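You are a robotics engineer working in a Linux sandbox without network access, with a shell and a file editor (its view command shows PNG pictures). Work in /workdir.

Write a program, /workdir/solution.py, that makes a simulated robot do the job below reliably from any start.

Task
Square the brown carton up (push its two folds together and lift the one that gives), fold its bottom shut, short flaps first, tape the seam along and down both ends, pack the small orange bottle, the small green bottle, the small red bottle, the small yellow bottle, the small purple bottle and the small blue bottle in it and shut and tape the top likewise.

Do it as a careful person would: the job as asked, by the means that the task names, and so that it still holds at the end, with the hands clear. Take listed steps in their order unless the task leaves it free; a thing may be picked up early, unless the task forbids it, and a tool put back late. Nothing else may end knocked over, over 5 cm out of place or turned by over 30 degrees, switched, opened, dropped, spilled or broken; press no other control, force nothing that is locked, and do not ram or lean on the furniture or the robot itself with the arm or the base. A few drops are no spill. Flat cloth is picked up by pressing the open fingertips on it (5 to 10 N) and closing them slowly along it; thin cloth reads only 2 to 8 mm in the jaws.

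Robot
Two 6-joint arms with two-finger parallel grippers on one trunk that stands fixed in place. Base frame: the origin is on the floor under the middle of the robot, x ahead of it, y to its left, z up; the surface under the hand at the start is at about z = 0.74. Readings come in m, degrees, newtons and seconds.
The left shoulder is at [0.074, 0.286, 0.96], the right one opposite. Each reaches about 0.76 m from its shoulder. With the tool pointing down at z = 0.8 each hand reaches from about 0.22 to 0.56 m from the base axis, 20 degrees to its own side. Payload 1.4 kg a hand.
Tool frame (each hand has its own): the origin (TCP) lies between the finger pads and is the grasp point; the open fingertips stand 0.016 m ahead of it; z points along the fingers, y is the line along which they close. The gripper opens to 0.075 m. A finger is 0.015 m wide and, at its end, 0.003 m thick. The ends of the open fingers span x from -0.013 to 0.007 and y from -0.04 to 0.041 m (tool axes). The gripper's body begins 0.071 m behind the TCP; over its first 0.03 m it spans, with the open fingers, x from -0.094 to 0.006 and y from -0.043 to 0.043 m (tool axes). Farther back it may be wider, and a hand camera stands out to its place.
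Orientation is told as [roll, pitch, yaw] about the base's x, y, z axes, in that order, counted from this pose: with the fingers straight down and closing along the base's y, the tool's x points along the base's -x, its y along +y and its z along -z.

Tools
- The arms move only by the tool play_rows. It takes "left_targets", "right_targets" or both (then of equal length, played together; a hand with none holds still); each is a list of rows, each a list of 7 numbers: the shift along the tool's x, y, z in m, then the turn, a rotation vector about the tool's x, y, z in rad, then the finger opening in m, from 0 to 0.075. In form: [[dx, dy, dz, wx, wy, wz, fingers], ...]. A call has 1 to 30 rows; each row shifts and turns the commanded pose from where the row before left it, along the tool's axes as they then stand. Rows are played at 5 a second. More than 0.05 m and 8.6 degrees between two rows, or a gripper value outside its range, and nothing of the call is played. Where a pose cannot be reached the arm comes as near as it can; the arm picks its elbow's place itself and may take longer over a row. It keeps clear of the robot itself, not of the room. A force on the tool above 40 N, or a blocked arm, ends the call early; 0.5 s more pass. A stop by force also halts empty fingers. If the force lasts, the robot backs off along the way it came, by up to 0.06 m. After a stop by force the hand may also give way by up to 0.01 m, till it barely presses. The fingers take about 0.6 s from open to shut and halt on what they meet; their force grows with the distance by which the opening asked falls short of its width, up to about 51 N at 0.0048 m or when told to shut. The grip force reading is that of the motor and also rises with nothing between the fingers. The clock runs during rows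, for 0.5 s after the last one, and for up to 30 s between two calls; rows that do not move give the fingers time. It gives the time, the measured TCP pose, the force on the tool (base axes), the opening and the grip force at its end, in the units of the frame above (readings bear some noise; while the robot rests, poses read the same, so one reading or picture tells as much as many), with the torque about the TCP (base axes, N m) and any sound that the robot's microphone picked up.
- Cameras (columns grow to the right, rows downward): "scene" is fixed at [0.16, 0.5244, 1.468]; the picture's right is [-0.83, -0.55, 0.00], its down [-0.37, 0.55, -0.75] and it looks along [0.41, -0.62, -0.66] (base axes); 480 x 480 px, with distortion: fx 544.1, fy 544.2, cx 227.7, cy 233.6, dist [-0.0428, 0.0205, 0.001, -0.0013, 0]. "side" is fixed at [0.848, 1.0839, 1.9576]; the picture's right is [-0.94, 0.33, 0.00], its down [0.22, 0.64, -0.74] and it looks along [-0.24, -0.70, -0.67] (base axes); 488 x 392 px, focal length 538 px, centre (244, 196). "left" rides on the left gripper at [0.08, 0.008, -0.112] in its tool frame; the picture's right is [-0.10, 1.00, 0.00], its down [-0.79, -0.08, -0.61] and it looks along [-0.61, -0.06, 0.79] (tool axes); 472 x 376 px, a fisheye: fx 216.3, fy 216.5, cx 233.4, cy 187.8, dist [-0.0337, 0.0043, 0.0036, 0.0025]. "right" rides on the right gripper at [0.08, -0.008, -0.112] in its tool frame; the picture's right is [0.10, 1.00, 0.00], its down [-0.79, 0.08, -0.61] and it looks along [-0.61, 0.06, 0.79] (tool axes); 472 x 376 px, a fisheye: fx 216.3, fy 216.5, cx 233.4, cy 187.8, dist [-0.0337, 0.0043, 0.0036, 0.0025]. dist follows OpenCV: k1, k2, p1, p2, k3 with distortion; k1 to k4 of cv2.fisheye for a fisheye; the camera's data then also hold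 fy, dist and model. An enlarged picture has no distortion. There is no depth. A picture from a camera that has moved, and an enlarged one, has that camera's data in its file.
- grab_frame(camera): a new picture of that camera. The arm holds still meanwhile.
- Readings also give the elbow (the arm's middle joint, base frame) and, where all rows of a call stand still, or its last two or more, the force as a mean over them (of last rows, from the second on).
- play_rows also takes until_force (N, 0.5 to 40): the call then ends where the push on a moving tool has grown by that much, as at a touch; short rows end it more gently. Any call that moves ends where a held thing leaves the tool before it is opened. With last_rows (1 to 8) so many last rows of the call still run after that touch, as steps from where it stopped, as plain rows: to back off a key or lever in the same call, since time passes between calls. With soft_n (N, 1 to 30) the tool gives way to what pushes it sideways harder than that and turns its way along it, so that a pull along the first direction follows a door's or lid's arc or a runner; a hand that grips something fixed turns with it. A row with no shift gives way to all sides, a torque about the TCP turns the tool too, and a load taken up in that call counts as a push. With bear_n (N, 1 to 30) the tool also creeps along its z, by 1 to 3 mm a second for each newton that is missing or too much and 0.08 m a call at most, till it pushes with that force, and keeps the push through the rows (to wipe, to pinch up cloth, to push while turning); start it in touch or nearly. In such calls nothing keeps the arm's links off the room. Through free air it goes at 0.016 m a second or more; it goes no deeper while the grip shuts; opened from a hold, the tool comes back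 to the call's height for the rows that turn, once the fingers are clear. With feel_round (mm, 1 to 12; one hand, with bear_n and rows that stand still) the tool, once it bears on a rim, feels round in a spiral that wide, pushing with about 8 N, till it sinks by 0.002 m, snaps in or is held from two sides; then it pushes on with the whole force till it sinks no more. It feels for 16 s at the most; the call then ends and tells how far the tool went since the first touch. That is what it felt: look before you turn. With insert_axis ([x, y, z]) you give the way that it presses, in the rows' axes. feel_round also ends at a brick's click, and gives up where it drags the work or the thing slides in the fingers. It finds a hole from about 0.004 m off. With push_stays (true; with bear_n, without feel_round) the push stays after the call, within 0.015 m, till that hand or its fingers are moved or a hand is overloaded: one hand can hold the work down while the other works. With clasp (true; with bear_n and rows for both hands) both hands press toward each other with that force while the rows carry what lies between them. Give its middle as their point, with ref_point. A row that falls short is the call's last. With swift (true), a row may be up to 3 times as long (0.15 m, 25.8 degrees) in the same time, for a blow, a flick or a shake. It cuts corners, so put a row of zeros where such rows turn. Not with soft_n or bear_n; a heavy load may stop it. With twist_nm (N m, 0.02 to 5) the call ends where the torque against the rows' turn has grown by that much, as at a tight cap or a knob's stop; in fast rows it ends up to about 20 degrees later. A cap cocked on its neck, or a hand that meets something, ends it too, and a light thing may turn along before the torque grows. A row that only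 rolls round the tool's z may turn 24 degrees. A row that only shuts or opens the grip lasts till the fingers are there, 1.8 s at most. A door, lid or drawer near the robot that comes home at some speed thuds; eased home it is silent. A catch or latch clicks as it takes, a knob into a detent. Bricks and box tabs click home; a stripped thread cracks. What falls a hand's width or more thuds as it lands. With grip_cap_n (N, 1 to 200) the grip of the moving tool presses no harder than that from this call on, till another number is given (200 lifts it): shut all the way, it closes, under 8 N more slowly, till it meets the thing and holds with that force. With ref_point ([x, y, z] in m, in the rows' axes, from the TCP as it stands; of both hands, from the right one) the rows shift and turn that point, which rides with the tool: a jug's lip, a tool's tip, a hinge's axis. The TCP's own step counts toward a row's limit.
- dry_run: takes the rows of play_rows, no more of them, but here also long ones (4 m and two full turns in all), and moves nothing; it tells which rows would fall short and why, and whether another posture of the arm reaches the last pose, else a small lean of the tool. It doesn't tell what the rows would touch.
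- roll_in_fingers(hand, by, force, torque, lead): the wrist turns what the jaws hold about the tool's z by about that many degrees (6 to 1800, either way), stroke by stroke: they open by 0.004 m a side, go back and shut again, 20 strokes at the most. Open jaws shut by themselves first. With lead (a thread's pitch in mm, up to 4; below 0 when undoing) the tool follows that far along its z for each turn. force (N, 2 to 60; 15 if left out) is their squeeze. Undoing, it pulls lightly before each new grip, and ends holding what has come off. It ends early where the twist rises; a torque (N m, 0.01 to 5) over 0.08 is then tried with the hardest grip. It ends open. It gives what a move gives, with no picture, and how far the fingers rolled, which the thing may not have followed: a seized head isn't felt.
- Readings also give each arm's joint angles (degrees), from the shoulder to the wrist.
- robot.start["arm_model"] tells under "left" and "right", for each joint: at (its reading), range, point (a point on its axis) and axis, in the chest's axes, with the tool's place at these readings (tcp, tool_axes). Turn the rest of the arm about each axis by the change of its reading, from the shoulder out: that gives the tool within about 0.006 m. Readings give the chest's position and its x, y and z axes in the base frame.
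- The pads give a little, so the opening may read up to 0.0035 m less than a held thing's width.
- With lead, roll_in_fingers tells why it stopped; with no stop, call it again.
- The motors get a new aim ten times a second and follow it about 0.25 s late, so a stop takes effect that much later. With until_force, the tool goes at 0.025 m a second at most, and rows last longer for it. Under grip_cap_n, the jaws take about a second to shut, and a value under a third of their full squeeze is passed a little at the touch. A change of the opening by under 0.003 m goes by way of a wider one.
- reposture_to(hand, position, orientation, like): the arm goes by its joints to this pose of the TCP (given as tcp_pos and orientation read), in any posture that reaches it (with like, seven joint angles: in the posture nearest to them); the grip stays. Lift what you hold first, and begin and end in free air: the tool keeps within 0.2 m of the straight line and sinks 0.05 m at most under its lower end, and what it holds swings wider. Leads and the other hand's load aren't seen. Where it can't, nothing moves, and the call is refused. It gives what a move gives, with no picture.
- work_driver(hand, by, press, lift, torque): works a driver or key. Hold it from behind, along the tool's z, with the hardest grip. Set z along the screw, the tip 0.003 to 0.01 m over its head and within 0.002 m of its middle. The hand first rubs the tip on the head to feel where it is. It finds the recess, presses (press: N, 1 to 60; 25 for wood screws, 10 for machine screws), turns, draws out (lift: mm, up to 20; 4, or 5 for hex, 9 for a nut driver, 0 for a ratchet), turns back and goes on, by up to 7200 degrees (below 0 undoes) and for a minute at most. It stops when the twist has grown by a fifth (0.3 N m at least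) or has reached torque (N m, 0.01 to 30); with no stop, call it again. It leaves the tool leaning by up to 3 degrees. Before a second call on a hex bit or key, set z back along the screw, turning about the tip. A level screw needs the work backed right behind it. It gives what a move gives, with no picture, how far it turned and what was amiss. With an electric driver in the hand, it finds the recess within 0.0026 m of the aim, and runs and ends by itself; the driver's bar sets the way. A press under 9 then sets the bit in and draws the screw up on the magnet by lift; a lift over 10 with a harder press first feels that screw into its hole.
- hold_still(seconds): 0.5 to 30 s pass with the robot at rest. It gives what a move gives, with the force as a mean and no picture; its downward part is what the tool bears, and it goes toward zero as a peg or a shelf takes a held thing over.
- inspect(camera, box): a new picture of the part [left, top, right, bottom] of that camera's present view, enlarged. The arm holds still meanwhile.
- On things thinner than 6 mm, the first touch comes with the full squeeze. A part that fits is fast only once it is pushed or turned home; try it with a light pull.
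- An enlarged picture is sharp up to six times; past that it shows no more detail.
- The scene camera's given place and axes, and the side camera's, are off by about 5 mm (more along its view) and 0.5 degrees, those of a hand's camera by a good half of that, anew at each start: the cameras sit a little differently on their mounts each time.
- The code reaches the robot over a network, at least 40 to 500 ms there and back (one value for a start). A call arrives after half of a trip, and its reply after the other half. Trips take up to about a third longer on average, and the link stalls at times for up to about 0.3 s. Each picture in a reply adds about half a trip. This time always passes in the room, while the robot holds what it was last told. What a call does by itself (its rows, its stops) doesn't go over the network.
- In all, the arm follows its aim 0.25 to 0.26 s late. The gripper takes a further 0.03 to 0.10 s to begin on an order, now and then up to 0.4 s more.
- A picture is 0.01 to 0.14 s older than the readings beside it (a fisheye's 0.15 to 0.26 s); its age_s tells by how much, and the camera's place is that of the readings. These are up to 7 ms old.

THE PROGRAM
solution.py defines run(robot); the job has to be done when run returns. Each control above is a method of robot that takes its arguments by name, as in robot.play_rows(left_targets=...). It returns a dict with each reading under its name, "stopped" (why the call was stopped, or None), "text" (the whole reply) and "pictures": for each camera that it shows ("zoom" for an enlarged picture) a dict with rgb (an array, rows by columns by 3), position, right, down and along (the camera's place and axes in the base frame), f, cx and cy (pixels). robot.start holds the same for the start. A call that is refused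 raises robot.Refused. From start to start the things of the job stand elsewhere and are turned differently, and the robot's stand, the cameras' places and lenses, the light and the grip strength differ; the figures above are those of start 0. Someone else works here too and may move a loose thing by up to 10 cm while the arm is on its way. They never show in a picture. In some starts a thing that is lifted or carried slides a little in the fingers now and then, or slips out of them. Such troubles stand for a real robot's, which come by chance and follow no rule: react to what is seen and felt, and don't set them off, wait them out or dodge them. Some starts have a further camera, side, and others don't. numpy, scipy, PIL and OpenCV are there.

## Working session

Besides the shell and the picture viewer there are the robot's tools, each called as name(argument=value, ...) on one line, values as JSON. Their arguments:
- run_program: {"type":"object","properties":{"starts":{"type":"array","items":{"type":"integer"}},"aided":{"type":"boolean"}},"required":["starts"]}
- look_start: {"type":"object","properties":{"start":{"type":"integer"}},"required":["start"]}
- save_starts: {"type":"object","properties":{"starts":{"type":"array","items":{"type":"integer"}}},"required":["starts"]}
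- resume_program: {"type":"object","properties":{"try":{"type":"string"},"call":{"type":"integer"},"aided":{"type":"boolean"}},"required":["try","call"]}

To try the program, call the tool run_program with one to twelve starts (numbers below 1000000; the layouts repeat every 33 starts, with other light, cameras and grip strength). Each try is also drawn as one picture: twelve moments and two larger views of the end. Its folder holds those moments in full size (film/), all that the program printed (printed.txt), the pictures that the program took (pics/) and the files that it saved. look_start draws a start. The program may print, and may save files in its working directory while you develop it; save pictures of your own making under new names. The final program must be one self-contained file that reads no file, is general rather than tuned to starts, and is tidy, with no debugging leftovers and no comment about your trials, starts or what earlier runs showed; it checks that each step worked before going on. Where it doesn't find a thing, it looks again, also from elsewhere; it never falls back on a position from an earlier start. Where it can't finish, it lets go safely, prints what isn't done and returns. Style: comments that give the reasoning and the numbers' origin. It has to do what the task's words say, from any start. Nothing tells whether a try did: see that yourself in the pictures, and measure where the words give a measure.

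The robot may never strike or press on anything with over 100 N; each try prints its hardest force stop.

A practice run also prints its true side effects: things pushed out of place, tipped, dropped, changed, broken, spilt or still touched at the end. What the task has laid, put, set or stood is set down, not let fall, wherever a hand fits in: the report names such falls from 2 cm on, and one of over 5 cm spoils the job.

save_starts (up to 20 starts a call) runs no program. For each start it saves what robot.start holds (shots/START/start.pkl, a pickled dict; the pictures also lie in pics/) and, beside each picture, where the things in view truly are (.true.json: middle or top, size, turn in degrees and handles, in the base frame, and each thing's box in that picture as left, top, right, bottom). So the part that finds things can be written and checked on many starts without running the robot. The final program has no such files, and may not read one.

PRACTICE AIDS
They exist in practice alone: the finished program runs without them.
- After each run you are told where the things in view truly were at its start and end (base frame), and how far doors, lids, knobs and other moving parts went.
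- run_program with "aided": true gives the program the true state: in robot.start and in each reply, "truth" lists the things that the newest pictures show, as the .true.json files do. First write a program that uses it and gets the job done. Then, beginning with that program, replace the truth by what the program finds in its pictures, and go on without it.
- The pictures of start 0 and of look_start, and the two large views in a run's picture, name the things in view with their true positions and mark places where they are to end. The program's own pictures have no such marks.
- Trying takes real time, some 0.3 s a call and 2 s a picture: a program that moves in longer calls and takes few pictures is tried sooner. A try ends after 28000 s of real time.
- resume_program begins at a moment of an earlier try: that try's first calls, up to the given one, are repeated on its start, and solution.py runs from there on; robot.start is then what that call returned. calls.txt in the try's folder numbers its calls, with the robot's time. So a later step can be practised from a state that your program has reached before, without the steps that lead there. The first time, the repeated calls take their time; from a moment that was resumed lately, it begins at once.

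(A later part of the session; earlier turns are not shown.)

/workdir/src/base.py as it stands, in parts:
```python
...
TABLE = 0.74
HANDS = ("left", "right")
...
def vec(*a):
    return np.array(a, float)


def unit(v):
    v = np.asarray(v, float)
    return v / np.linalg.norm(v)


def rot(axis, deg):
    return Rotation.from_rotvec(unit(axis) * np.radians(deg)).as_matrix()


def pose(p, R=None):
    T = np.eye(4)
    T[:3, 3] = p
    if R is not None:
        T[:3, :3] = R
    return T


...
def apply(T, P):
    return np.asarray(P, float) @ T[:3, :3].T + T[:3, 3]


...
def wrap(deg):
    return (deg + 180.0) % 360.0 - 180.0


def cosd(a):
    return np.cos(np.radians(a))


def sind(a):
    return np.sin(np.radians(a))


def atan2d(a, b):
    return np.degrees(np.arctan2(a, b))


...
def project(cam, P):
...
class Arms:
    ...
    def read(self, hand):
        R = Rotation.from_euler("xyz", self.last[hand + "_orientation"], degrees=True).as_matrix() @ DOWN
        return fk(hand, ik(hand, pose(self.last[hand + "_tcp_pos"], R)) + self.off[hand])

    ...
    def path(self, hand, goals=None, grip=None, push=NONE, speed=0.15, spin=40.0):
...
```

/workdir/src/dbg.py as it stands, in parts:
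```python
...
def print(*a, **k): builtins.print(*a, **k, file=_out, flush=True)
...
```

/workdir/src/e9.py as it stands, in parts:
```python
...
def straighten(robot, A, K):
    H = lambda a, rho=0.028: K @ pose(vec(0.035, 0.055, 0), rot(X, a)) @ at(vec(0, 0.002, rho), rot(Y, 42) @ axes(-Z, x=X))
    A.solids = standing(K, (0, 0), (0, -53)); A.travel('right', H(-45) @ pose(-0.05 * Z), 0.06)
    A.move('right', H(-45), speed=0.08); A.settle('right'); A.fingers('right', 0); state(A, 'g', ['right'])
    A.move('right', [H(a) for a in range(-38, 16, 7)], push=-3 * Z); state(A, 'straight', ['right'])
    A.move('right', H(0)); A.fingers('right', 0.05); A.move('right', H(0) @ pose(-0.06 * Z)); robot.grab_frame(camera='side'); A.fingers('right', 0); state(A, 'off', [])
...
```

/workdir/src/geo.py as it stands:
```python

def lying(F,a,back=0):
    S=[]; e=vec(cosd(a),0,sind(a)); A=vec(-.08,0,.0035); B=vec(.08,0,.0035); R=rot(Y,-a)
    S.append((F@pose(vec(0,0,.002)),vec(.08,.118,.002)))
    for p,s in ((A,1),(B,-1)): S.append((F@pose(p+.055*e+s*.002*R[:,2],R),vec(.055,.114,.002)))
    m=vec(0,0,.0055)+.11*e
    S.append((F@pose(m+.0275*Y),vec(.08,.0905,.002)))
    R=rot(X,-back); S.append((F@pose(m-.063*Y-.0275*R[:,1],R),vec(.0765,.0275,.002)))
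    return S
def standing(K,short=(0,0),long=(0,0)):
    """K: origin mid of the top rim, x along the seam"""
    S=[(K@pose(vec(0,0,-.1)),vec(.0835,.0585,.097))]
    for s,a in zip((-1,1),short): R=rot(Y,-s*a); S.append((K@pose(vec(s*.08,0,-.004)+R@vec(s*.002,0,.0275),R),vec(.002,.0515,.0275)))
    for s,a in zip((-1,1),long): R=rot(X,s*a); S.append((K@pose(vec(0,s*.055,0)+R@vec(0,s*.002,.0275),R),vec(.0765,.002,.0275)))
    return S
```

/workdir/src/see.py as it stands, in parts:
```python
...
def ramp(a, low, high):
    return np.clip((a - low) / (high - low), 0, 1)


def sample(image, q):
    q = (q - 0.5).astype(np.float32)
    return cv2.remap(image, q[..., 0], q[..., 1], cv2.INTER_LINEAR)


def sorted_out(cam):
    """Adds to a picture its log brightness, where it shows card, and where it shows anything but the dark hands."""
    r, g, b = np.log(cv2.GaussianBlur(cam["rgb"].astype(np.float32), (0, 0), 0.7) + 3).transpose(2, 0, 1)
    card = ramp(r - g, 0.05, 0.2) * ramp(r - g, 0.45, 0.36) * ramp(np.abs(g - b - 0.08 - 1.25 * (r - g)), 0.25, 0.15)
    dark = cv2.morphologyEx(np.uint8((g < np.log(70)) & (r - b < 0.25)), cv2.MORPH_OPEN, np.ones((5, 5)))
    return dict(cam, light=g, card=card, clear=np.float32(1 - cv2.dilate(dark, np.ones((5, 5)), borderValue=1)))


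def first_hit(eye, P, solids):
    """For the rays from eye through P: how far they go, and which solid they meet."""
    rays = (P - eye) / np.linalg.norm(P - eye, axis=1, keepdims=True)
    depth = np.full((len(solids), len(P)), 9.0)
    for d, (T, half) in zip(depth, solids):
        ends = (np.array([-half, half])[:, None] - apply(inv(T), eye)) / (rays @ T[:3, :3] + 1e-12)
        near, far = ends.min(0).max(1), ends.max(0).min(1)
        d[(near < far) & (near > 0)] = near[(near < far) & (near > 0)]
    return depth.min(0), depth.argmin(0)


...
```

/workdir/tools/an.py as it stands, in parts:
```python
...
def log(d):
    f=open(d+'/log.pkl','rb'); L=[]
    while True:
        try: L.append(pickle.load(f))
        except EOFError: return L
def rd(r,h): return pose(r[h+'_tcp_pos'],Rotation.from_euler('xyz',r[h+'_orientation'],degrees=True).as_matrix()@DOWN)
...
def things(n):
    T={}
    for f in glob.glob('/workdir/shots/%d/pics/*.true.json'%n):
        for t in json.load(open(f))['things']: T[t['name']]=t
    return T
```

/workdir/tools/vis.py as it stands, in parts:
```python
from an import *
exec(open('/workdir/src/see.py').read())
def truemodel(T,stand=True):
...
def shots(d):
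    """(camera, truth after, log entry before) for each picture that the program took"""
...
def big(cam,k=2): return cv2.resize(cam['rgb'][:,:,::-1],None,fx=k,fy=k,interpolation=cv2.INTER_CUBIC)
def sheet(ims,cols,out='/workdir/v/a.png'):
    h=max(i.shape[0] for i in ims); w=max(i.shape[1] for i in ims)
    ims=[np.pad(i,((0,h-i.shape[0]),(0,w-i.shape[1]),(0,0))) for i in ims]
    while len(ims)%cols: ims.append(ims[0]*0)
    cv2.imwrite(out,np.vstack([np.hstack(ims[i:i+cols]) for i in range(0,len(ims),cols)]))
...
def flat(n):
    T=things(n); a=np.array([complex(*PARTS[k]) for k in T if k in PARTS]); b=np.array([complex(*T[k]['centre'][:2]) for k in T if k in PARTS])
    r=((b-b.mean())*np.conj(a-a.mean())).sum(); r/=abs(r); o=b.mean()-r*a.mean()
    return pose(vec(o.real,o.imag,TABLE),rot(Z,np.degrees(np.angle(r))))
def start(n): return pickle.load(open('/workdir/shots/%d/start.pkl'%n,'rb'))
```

```bash
cd /workdir/tools; cat ov.py; python3 - <<'E'
from vis import *
# zoom pictures in which a hand is seen squarely from its side or its front
out=[]
for d in sorted(glob.glob('../runs/0[1-4]*')):
    try: S=shots(os.path.basename(d))
    except Exception as e: continue
    for c,T,l in S:
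        if 'zoom' not in c['name'] or l is None: continue
        for h in HANDS:
            H=rd(l['reply'],h); p=apply(H,vec(0,0,-.07)); q=project(c,p); v=unit(p-c['position'])@H[:3,:3]; hh,w=c['rgb'].shape[:2]
            s=c['f']/np.linalg.norm(p-c['position'])
            if .09*s<q[0]<w-.09*s and .09*s<q[1]<hh-.09*s: out.append((os.path.basename(d),c['name'],h,v.round(2),round(s),l['reply'][h+'_grip_width']))
for k in (0,1):
    for o in sorted(out,key=lambda o:-abs(o[3][k]))[:4]: print(o)
E
```

```text
"""overlay of the sphere model on a picture: ov.py rundir call pic [pic...]"""
from an import *
def overlay(d,n,f,scale=2):
    r=[l for l in log(d) if l['n']<=n and 'left_tcp_pos' in l['reply']][-1]['reply']
    c=load(f); im=cv2.resize(c['rgb'][:,:,::-1],None,fx=scale,fy=scale,interpolation=cv2.INTER_CUBIC); im=(255*(im/255.)**.7).astype(np.uint8)
    for h in HANDS:
        P,R=body(h,rd(r,h),r[h+'_grip_width'])
        for p,k in zip(P,R):
            q=project(c,p)*scale; cv2.circle(im,(int(q[0]),int(q[1])),int(scale*c['f']*k/np.linalg.norm(p-c['position'])),(0,255,0) if h=='left' else (0,0,255),1)
    return im,r
if __name__=='__main__':
    d=glob.glob('/workdir/runs/%s*'%sys.argv[1])[0]
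    ims=[overlay(d,int(a.split(':')[0]),glob.glob(d+'/pics/%s*.png'%a.split(':')[1])[0]) for a in sys.argv[2:]]
    r=ims[0][1]
    for h in HANDS: print(h,jq(r,h),fk(h,jq(r,h),True)[1],rd(r,h)[:3,3])
    cv2.imwrite('/workdir/v/a.png',np.hstack([cv2.resize(i,(i.shape[1]*760//i.shape[0],760)) for i,_ in ims]))
('022_start26', '051_zoom', 'right', array([ 0.97, -0.22,  0.12]), 1073, 0.0026)
('012_start38', '055_zoom', 'left', array([ 0.91, -0.2 ,  0.36]), 934, 0.0)
('024_start26', '123_zoom', 'right', array([0.91, 0.41, 0.03]), 980, 0.0)
('024_start26', '101_zoom', 'right', array([0.9 , 0.44, 0.03]), 996, 0.0)
('026_start26', '132_zoom', 'right', array([-0.29, -0.93,  0.23]), 930, 0.0)
('020_start26', '071_zoom', 'right', array([-0.23, -0.86,  0.44]), 963, 0.0)
('012_start104', '011_zoom', 'left', array([ 0.72, -0.67,  0.2 ]), 954, 0.0217)
('012_start104', '008_zoom', 'left', array([ 0.73, -0.64,  0.23]), 965, 0.022)
```

```bash
cd /workdir/tools; python3 - <<'E'
from vis import *
ims=[]
for d,name,h,k in (('022_start26','051_zoom','right',0),('012_start38','055_zoom','left',0),('026_start26','132_zoom','right',1),('020_start26','071_zoom','right',1)):
    c,T,l=[s for s in shots(d) if s[0]['name']==name][0]; H=rd(l['reply'],h)
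    a=np.arange(-.11,.11,.0005); z=np.arange(-.17,.03,.0005); A,Zz=np.meshgrid(a,z)
    P=np.stack([A*0,A,Zz] if k==0 else [A,A*0,Zz],-1)
    im=sample(c['rgb'][:,:,::-1].copy(),project(c,apply(H,P))); im=(255*(im/255.)**.55).astype(np.uint8)
    for g in range(20,440,40): im[:,g]=im[:,g]*.6+np.array([0,100,0])
    for g in range(20,400,40): im[g]=im[g]*.6+np.array([0,100,0])
    im[340,:]=(0,0,255); im[:,220]=(0,0,255); ims.append(im)
sheet(ims,4)
E
```

```text
(no output)
```

View /workdir/v/a.png

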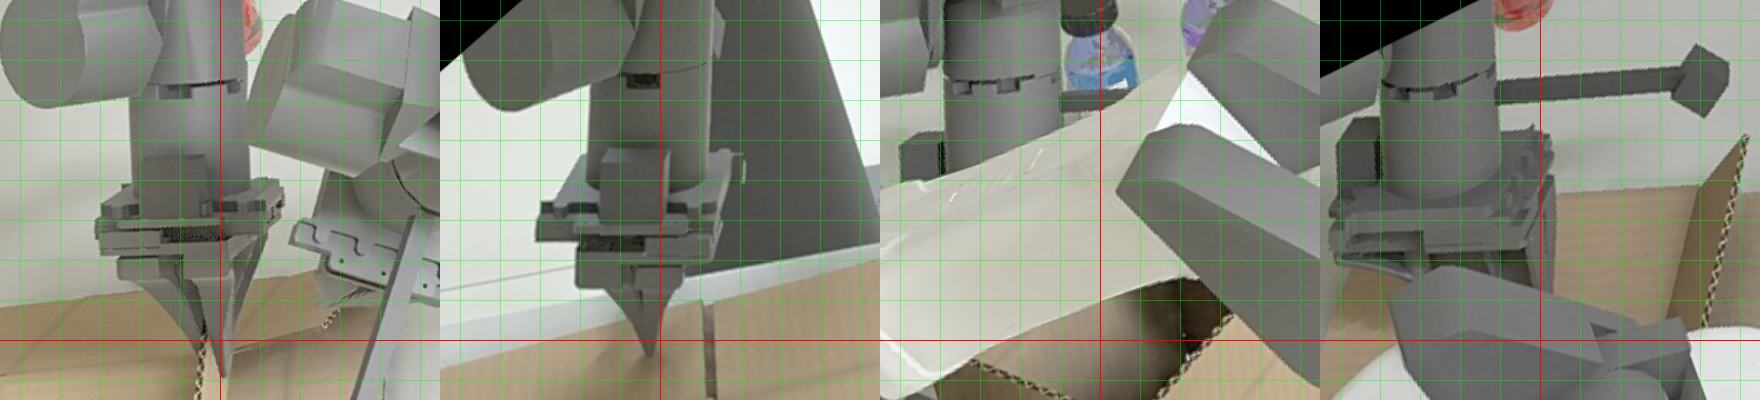

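```bash
cd /workdir
cd tools; cat > a.py <<'E'
from vis import *
R={}
for n in range(33):
    T=things(n); s=start(n); F=flat(n)
    for k in ('scene','right','left'):
        cam=s['pictures'][k]; L=np.log(cv2.GaussianBlur(cam['rgb'].astype(np.float32),(0,0),.7)+3); C=np.dstack([L[...,0]-L[...,1],L[...,1]-L[...,2],L[...,1]])
        def get(P): 
            v=sample(C,project(cam,np.asarray(P))[None])[0]; return v
        g=np.stack(np.meshgrid(np.arange(.4,.6,.01),np.arange(-.4,.45,.01),[TABLE]),-1).reshape(-1,3); v=get(g); v=v[(np.hypot(v[:,0],v[:,1])<.25)&(v[:,2]>np.log(65))]; w=np.median(v,0)
        R.setdefault('table',[]).append(w)
        v=get(apply(F,np.stack(np.meshgrid(np.arange(-.05,.17,.01),np.arange(-.09,.09,.01),[.007]),-1).reshape(-1,3))); v=v[v[:,0]-w[0]>.1]
        if len(v)>100: R.setdefault('card raw',[]).append(np.median(v,0)); R.setdefault('card',[]).append(np.median(v,0)-w)
        if k=='scene':
            for name,t in T.items():
                if 'bottle' in name:
                    v=get(vec(*t['centre'])+np.random.default_rng(0).normal(size=(100,3))*(.005,.005,.012)+(0,0,.012))-w; m=np.hypot(v[:,0],v[:,1])>.3
                    if m.sum()>40: R.setdefault(name,[]).append(np.median(v[m],0))
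                    v=get(vec(*t['centre'])+np.random.default_rng(0).normal(size=(100,3))*(.006,.006,.003)+(0,0,.047))-w
                    if m.sum()>40: R.setdefault('cap',[]).append(v[np.argsort(v[:,2])[30]])
        else:
            R.setdefault('finger',[]).append(np.median(C[235:255,150:165].reshape(-1,3),0)-w)
for k,v in R.items():
    v=np.array(v); print(k,len(v),*np.percentile(np.c_[v,atan2d(v[:,1],v[:,0])],(0,5,50,95,100),axis=0).T.round(2))
ims=[]
for n in (0,4,13,24):
    cam=start(n)['pictures']['right']; ims.append(big(cam,3)[200:760,350:1150])
sheet(ims,2)
E
python3 a.py
```

```text
table 99 [-0.13 -0.05  0.    0.05  0.1 ] [-0.01  0.02  0.08  0.12  0.16] [4.67 4.78 4.95 5.16 5.19] [-176.66   63.19   87.52  145.49  167.77]
card raw 99 [0.09 0.18 0.23 0.27 0.33] [0.26 0.3  0.36 0.41 0.48] [4.27 4.4  4.57 4.81 4.88] [49.57 54.16 57.77 62.54 70.83]
card 99 [0.21 0.21 0.22 0.23 0.24] [0.26 0.26 0.28 0.3  0.33] [-0.53 -0.48 -0.38 -0.26 -0.2 ] [48.93 50.13 51.69 53.3  54.99]
small orange bottle 20 [0.2  0.21 0.24 0.26 0.26] [0.25 0.28 0.32 0.4  0.46] [-0.55 -0.48 -0.36 -0.26 -0.22] [48.1  48.94 53.21 61.76 63.2 ]
cap 130 [-0.28 -0.01  0.04  0.1   0.32] [-0.12  0.04  0.11  0.24  0.62] [-2.14 -1.94 -1.67 -1.4  -1.19] [-62.36  39.77  70.88  92.31 178.37]
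small yellow bottle 30 [-0.01  0.    0.01  0.02  0.03] [0.39 0.4  0.48 0.61 0.63] [-0.37 -0.28 -0.14 -0.02 -0.01] [85.82 87.15 88.79 89.98 90.6 ]
small purple bottle 20 [0.06 0.07 0.1  0.16 0.18] [-0.56 -0.55 -0.43 -0.37 -0.35] [-0.84 -0.71 -0.63 -0.54 -0.48] [-81.08 -80.84 -77.91 -71.41 -68.65]
finger 66 [-0.02  0.    0.02  0.04  0.05] [-0.02 -0.01  0.01  0.04  0.05] [-1.22 -1.18 -1.01 -0.9  -0.87] [-133.1   -50.47   31.97   60.18   99.95]
small green bottle 21 [-0.45 -0.33 -0.23 -0.19 -0.17] [0.29 0.29 0.34 0.53 0.7 ] [-0.49 -0.47 -0.34 -0.23 -0.2 ] [119.18 120.67 124.13 130.23 130.24]
small red bottle 28 [0.37 0.38 0.47 0.59 0.8 ] [-0.    0.    0.05  0.08  0.08] [-0.83 -0.79 -0.61 -0.49 -0.47] [-0.4   0.45  5.45 10.3  11.46]
small blue bottle 11 [-0.33 -0.29 -0.1  -0.09 -0.09] [-0.37 -0.37 -0.35 -0.32 -0.32] [-0.63 -0.6  -0.52 -0.46 -0.44] [-131.74 -129.3  -106.8  -105.59 -105.39]
```

View /workdir/v/a.png

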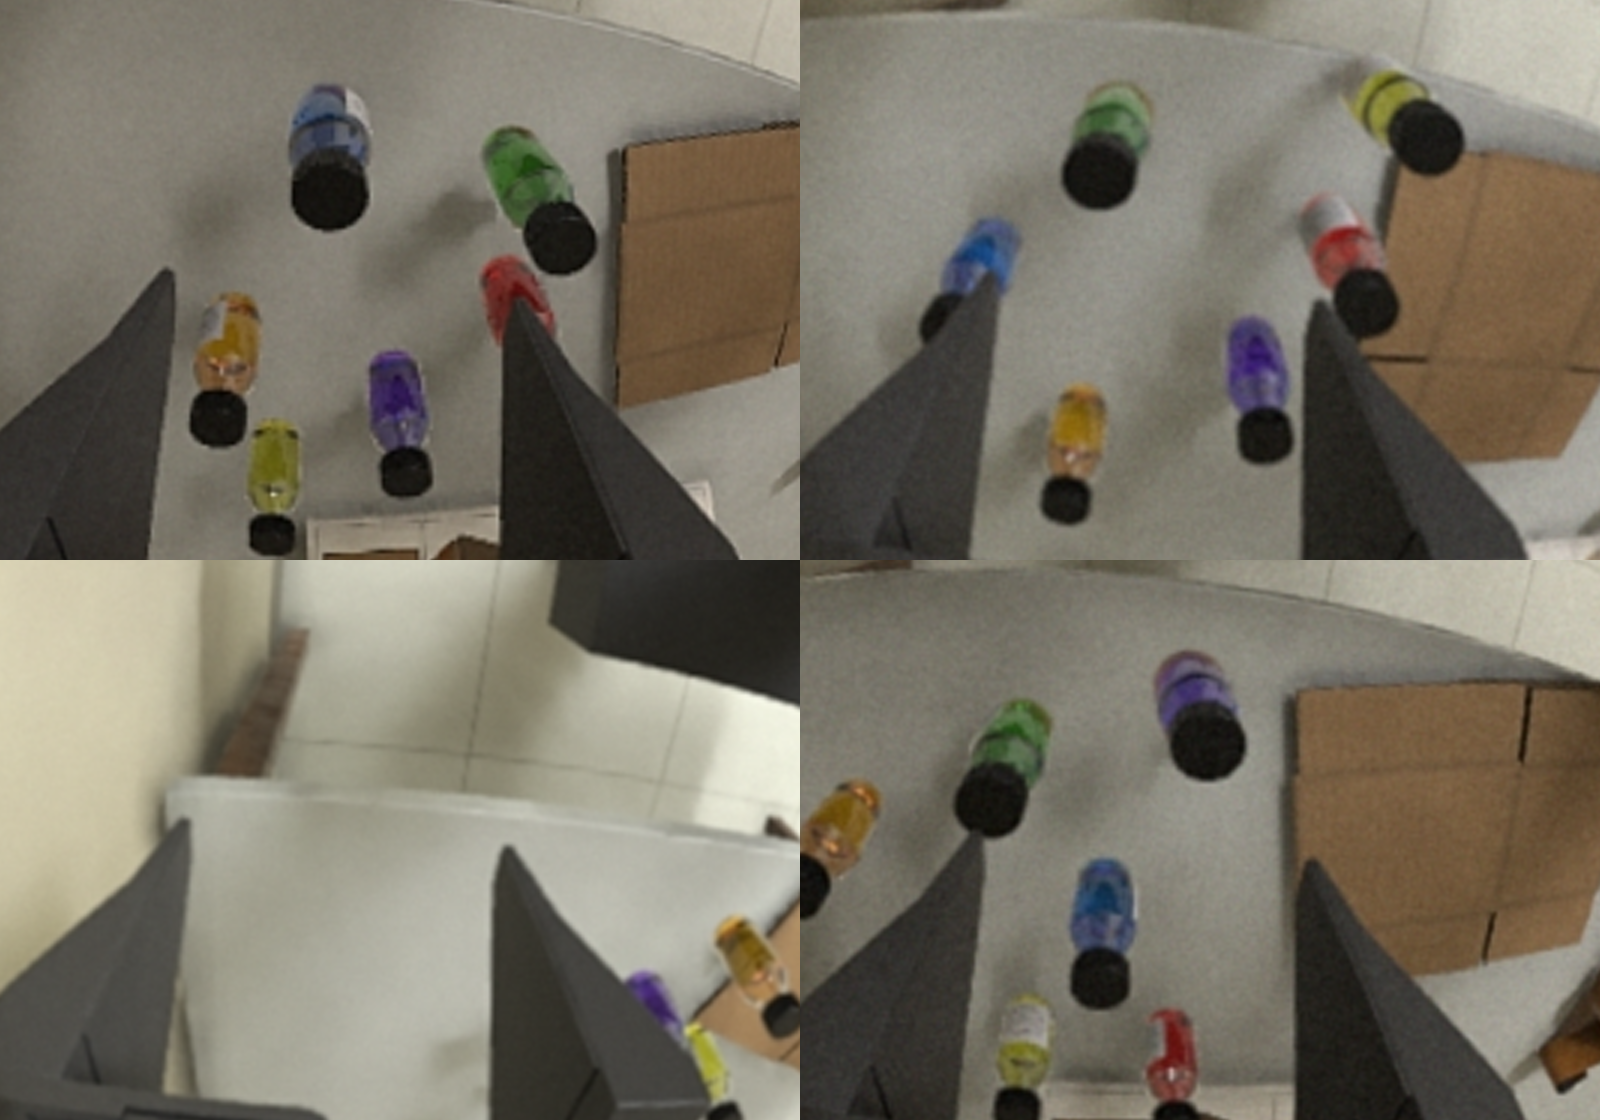

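```bash
cd /workdir; mkdir -p src/old; cp src/base.py src/see.py src/gun.py src/dbg.py src/old/; mv src/e[0-9]*.py src/geo.py src/old/; python3 - <<'E'
s=open('src/see.py').read()
a=s.index('def sorted_out'); b=s.index('def first_hit')
s=s[:a]+'''def grid(xs, ys, zs):
    return np.stack(np.meshgrid(xs, ys, zs, indexing="ij"), -1).reshape(-1, 3)


def ring(radius, z=0.0, n=12):
    return np.array([(radius * cosd(a), radius * sind(a), z) for a in np.arange(n) * 360 / n])


def tinted(cam, hue, spread, least):
    """How surely each pixel has this hue, with at least so much colour."""
    return ramp(np.abs(wrap(cam["hue"] - hue)), spread + 8, spread) * ramp(cam["colour"], 0.6 * least, 1.4 * least)


def sorted_out(cam):
    """Adds to a picture what its pixels show. Colours are log ratios to the grey table, which undoes cast and exposure."""
    r, g, b = np.log(cv2.GaussianBlur(cam["rgb"].astype(np.float32), (0, 0), 0.7) + 3).transpose(2, 0, 1)
    values = np.dstack([r - g, g - b, g])
    table = sample(values, project(cam, grid(np.arange(0.3, 0.62, 0.01), np.arange(-0.45, 0.45, 0.01), TABLE))[None])[0]
    grey = [v[(np.hypot(v[:, 0], v[:, 1] - 0.08) < 0.18) & (v[:, 2] > np.log(70))] for v in (table, values[::5, ::5].reshape(-1, 3))]
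    red, yellow, light = (values - np.median(grey[len(grey[0]) < 100], axis=0)).transpose(2, 0, 1)
    cam = dict(cam, light=light, hue=atan2d(yellow, red), colour=np.hypot(red, yellow))
    dark = cv2.morphologyEx(np.uint8((light < -0.7) & (red + yellow < 0.2)), cv2.MORPH_OPEN, np.ones((5, 5)))
    return dict(cam, card=tinted(cam, 55, 12, 0.2) * ramp(light, -1.8, -1.5), tape=tinted(cam, 55, 12, 0.55), blue=tinted(cam, -140, 25, 0.3),
                clear=np.float32(1 - cv2.dilate(dark, np.ones((5, 5)), borderValue=1)))


def on_level(cam, pixel, z):
    """The point at height z that a pixel shows, or None if it is far off the table."""
    P = grid(np.arange(0, 1, 0.03), np.arange(-0.9, 0.9, 0.03), z)
    p = P[np.linalg.norm(project(cam, P) - pixel, axis=1).argmin()]
    for _ in range(3):
        q = project(cam, [p, p + 0.001 * X, p + 0.001 * Y])
        p = p + np.r_[0.001 * np.linalg.lstsq((q[1:] - q[0]).T, pixel - q[0], rcond=None)[0], 0].clip(-0.03, 0.03)
    return p if np.linalg.norm(project(cam, p) - pixel) < 1 else None


def match(cam, marks, low, high):
    """The level pose, with (x, y, yaw) between low and high, in which the marks (image, points, weight) score best."""
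    chance = np.random.default_rng(0)
    tried = chance.uniform(low, high, (12000, 3))
    for spread in (0.015, 0.01, 0.007, 0.004, 0.002, 0.001, 0.0):
        x, y, c, s = tried[:, :1], tried[:, 1:2], cosd(tried[:, 2:]), sind(tried[:, 2:])
        shares = [sample(cam[image], project(cam, np.stack([x + c * P[:, 0] - s * P[:, 1], y + s * P[:, 0] + c * P[:, 1], 0 * x + P[:, 2]], -1))).mean(1)
                  for image, P, _ in marks]
        score = np.array([weight for *_, weight in marks]) @ shares
        tried = np.repeat(tried[np.argsort(-score)[:150]], 12, axis=0)
        tried += chance.normal(size=tried.shape) * vec(1, 1, 800) * spread * (np.arange(len(tried)) % 12 > 0)[:, None]
    return pose(vec(*tried[0, :2], 0), rot(Z, tried[0, 2])), score.max()


def table_edge(cam):
    """The x of the table's near edge: the farthest line across the picture at which the plain grey ends."""
    xs, ys = np.arange(0.16, 0.47, 0.002), np.arange(-0.45, 0.55, 0.005)
    q = project(cam, grid(xs, ys, TABLE)).reshape(len(xs), len(ys), 2)
    light, colour, clear = (cv2.blur(sample(cam[k], q), (5, 1)) for k in ("light", "colour", "clear"))
    grey = (colour[8:] < 0.1) & (np.abs(light[8:]) < 0.4) & (np.minimum(clear[8:], clear[:-8]) > 0.9) & (colour[:-8] < 0.25)
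    step = ramp(np.abs(light[6:-2] - light[2:-6]) + np.abs(colour[6:-2] - colour[2:-6]), 0.04, 0.1)
    score = (step * grey).sum(1) / (grey.sum(1) + 15)
    return xs[4:-4][score > 0.75 * score.max()][-1] - 0.003


# The bottles: their height and radius, their black caps' height and radius, and the hues of what they hold.
TALL, ROUND, CAP_TALL, CAP_ROUND = 0.107, 0.021, 0.015, 0.016
HUES = {"orange": 55, "green": 125, "red": 5, "yellow": 89, "purple": -75, "blue": -120}


def bottles_in(cam):
    """The upright bottles in a picture as {colour: (cap's middle, how much nearer its size makes it seem)}."""
    dark = cv2.morphologyEx(np.uint8((cam["light"] < -1.0) & (cam["colour"] < 0.35)), cv2.MORPH_OPEN, np.ones((3, 3)))
    count, _, sizes, middles = cv2.connectedComponentsWithStats(cv2.morphologyEx(dark, cv2.MORPH_CLOSE, np.ones((3, 3))))
    shades, found = {name: tinted(cam, hue, 14, 0.3) for name, hue in HUES.items()}, []
    for area, middle in zip(sizes[1:, 4], middles[1:] + 0.5):
        p = on_level(cam, middle, TABLE + TALL - CAP_TALL / 2) if area > 30 else None
        if p is None:
            continue
        outline = project(cam, p + np.vstack([ring(CAP_ROUND, s * CAP_TALL / 2, 24) for s in (-1, 1)]))
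        size = np.sqrt(area / cv2.contourArea(cv2.convexHull(np.float32(outline))))
        below = project(cam, p + grid((-0.01, 0, 0.01), (-0.01, 0, 0.01), np.linspace(-0.07, -0.025, 6)))[None]
        share, name = max((sample(shade, below).mean(), name) for name, shade in shades.items())
        if 0.7 < size < 1.25 and share > 0.2:
            found.append((share - abs(size - 1), name, p, size))
    return {name: (p, size) for _, name, p, size in sorted(found, key=lambda f: f[0])}


# The tape gun as it lies on its side, seen from its middle: x runs from the handle to the roller, z up.
GUN_HEIGHT, ROLL, ROLLER = 0.029, vec(0.037, 0.009, 0), vec(0.142, -0.051, 0)


def gun_in(cam):
    """The gun's pose in a picture, by its blue hub in the brown roll and its blue handle; None if it does not show."""
    along = np.linspace(-0.145, -0.035, 8)
    marks = [("blue", ROLL + ring(0.02, 0.027), 0.3), ("tape", ROLL + np.vstack([ring(0.034, 0.025), ring(0.05, 0.025)]), 0.4),
             ("blue", grid(along, (-0.027, -0.009), (-0.012, 0.012)), 0.3), ("blue", grid(along, (-0.035, -0.001), 0), -0.1)]
    marks = [(image, P + (TABLE + GUN_HEIGHT) * Z, weight) for image, P, weight in marks]
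    G, score = match(cam, [(image, P - ROLL, weight) for image, P, weight in marks], (0.22, 0.05, -60), (0.8, 0.6, 120))
    return G @ pose((TABLE + GUN_HEIGHT) * Z - ROLL) if score > 0.65 else None


'''+s[b:]
open('src/see.py','w').write(s)
E
cd tools; cat > a.py <<'E'
from vis import *
import time
S={}
for n in range(33):
    T=things(n); s=start(n); F=flat(n); o='%2d'%n
    for k in ('scene','right','left'):
        cam=sorted_out(s['pictures'][k]); B=bottles_in(cam); e={c:np.linalg.norm(p[:2]-T['small %s bottle'%c]['centre'][:2]) for c,(p,z) in B.items()}
        S.setdefault(k,[]).extend(z for c,(p,z) in B.items() if e[c]<.03)
        o+=' | %s %d max %2.0f %s'%(k[0],len(B),1000*max([v for v in e.values() if v<.04]+[0]),' '.join('BAD %s %s %.2f'%(c,B[c][0][:2].round(2),B[c][1]) for c,v in e.items() if v>=.04))
        if k=='scene':
            t=time.time(); G=gun_in(cam); t=time.time()-t; g=T.get('blue tape gun')
            o+=' edge %.3f gun %s'%(table_edge(cam),None if G is None else '%s %.0f'%(G[:2,3],atan2d(G[1,0],G[0,0])))+(' true %s %s'%(g['centre'][:2],g['yaw']) if g else '')
    print(o)
print(t,{k:np.percentile(v,(0,10,50,90,100)) for k,v in S.items()})
E
python3 a.py
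```

```text
 0 | s 3 max  5  edge 0.299 gun [0.52  0.345] 5 | r 4 max 40  | l 3 max 20 BAD yellow [ 0.5  -0.29] 0.81
 1 | s 5 max  6  edge 0.227 gun [0.458 0.284] -1 | r 5 max 23  | l 5 max 27 BAD orange [ 0.33 -0.46] 0.93
 2 | s 5 max 26  edge 0.259 gun [0.502 0.267] -4 | r 2 max  3  | l 4 max 17 
 3 | s 6 max 10  edge 0.307 gun [0.529 0.313] 8 true [0.522, 0.313] 7.0 | r 4 max 15  | l 4 max 34 BAD yellow [ 0.52 -0.15] 0.83 BAD green [ 0.42 -0.28] 0.75
 4 | s 4 max 27 BAD orange [ 0.24 -0.08] 0.94 edge 0.289 gun [0.509 0.355] -5 | r 5 max 10  | l 4 max 36 BAD blue [ 0.42 -0.31] 0.82 BAD green [ 0.34 -0.25] 0.86
 5 | s 6 max 14  edge 0.345 gun [0.542 0.366] 14 | r 2 max 23  | l 3 max  0 BAD blue [0.64 0.01] 0.74 BAD green [ 0.44 -0.22] 0.81 BAD yellow [ 0.37 -0.28] 0.80
 6 | s 3 max 27  edge 0.239 gun [0.438 0.297] 4 | r 4 max 40  | l 6 max 36 BAD green [ 0.33 -0.45] 1.01
 7 | s 5 max 17  edge 0.395 gun [0.646 0.447] 3 | r 4 max 10  | l 2 max 23 
 8 | s 6 max 20  edge 0.245 gun [0.433 0.287] 21 | r 3 max 22  | l 4 max 37 BAD blue [ 0.28 -0.32] 0.82 BAD yellow [ 0.39 -0.29] 0.75
 9 | s 6 max  7 BAD orange [0.62 0.19] 0.71 edge 0.295 gun [0.506 0.216] 4 | r 5 max 18  | l 2 max 26 BAD yellow [ 0.49 -0.32] 0.82
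10 | s 5 max 13  edge 0.245 gun None true [0.479, 0.251] 4.0 | r 4 max 14  | l 4 max 33 BAD purple [ 0.44 -0.28] 0.75 BAD green [ 0.37 -0.31] 0.75 BAD red [ 0.29 -0.33] 0.76
11 | s 3 max  9 BAD orange [0.59 0.31] 0.75 edge 0.243 gun [0.467 0.33 ] 9 | r 5 max 18  | l 4 max 23 
12 | s 5 max 18  edge 0.237 gun [0.423 0.319] 7 | r 3 max  7  | l 4 max 12 
13 | s 6 max 21  edge 0.291 gun None | r 2 max 10  | l 4 max 38 BAD green [ 0.47 -0.39] 1.04 BAD red [ 0.6  -0.41] 1.03
14 | s 6 max  7  edge 0.243 gun None true [0.443, 0.252] -1.0 | r 4 max 20  | l 3 max 34 
15 | s 6 max 10  edge 0.259 gun [0.465 0.266] 3 | r 4 max 38  | l 3 max 21 
16 | s 6 max 12  edge 0.251 gun None true [0.459, 0.237] 7.0 | r 6 max 27  | l 2 max 14 
17 | s 5 max 10  edge 0.359 gun [0.564 0.341] 8 | r 3 max 18  | l 2 max 33 BAD purple [ 0.49 -0.3 ] 0.97
18 | s 6 max 14  edge 0.293 gun [0.505 0.398] 10 | r 3 max 27 BAD orange [0.44 0.24] 0.71 | l 4 max 32 
19 | s 4 max 16  edge 0.247 gun None | r 6 max  8  | l 2 max 14 
20 | s 6 max  5  edge 0.299 gun [0.504 0.397] 1 | r 3 max 28  | l 4 max 32 BAD yellow [ 0.45 -0.28] 0.89
21 | s 5 max 10  edge 0.351 gun None | r 3 max 30  | l 1 max  0 BAD purple [ 0.45 -0.25] 0.86
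22 | s 5 max  8  edge 0.239 gun None | r 4 max 18  | l 5 max 38 
23 | s 4 max 13  edge 0.291 gun [0.492 0.341] 14 | r 5 max 14  | l 3 max 11 
24 | s 3 max 17 BAD orange [0.2  0.19] 0.74 edge 0.255 gun [0.463 0.34 ] 4 | r 6 max  7  | l 4 max 34 
25 | s 6 max 16  edge 0.403 gun [0.591 0.371] 10 | r 2 max 24 BAD blue [0.4  0.31] 1.21 | l 1 max 17 
26 | s 6 max 17  edge 0.307 gun None | r 5 max 15  | l 4 max 38 BAD blue [ 0.45 -0.3 ] 1.02 BAD purple [ 0.38 -0.33] 1.03
27 | s 3 max 20 BAD orange [0.21 0.15] 1.03 edge 0.255 gun [0.506 0.409] 7 | r 4 max  5  | l 4 max 31 
28 | s 4 max  7  edge 0.297 gun [0.519 0.276] 2 | r 4 max 12  | l 3 max 35 BAD green [ 0.39 -0.29] 0.82 BAD purple [ 0.46 -0.31] 0.81
29 | s 6 max  6  edge 0.291 gun None true [0.515, 0.308] 10.0 | r 4 max 20 BAD orange [0.41 0.06] 0.73 | l 5 max 34 BAD blue [ 0.52 -0.4 ] 0.85 BAD orange [0.5  0.28] 1.04 BAD green [ 0.36 -0.23] 0.85
30 | s 3 max  8  edge 0.349 gun [0.537 0.394] 4 | r 5 max 30 BAD blue [0.41 0.36] 1.25 | l 2 max 35 
31 | s 5 max  4  edge 0.349 gun [0.579 0.426] 4 | r 3 max 24  | l 3 max 30 
32 | s 5 max  7  edge 0.253 gun [0.484 0.405] 12 | r 4 max 16  | l 5 max 30 
0.10941076278686523 {'scene': array([0.821, 0.871, 0.928, 0.96 , 1.003]), 'right': array([0.758, 0.848, 0.927, 0.97 , 1.006]), 'left': array([0.746, 0.796, 0.905, 0.976, 1.041])}
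```

```bash
cd /workdir/tools; cat > a.py <<'E'
from vis import *
exec(open('../src/see.py').read().replace("if score > 0.65 else None",", score"))
ims=[]
for n,k in ((3,'left'),(14,'left'),(16,'left'),(29,'left'),(10,'scene'),(26,'scene'),(19,'scene'),(22,'scene')):
    cam=sorted_out(start(n)['pictures'][k]); G,sc=gun_in(cam); print(n,k,G[:2,3],round(atan2d(G[1,0],G[0,0])),round(sc,2),things(n).get('blue tape gun',{}).get('centre'))
    xs=np.arange(.18,-.18,-.001); ys=np.arange(.09,-.09,-.001)
    q=project(cam,apply(G,grid(xs,ys,.02))).reshape(len(xs),-1,2)
    a=sample(cam['rgb'][:,:,::-1].copy(),q); b=np.uint8(255*np.dstack([sample(cam[c],q) for c in ('blue','card','tape')]))
    ims.append(np.vstack([a,b]))
sheet(ims,8)
E
python3 a.py
```

```text
3 left [0.507 0.312] 6 0.56 [0.522, 0.313, 0.769]
14 left [0.447 0.258] -1 0.73 [0.443, 0.252, 0.769]
16 left [0.448 0.238] 8 0.7 [0.459, 0.237, 0.769]
29 left [0.5 0.3] 11 0.58 [0.515, 0.308, 0.769]
10 scene [0.476 0.248] 0 0.63 [0.479, 0.251, 0.769]
26 scene [0.538 0.307] 2 0.61 None
19 scene [0.492 0.349] -2 0.34 None
22 scene [0.439 0.397] 3 0.29 None
```

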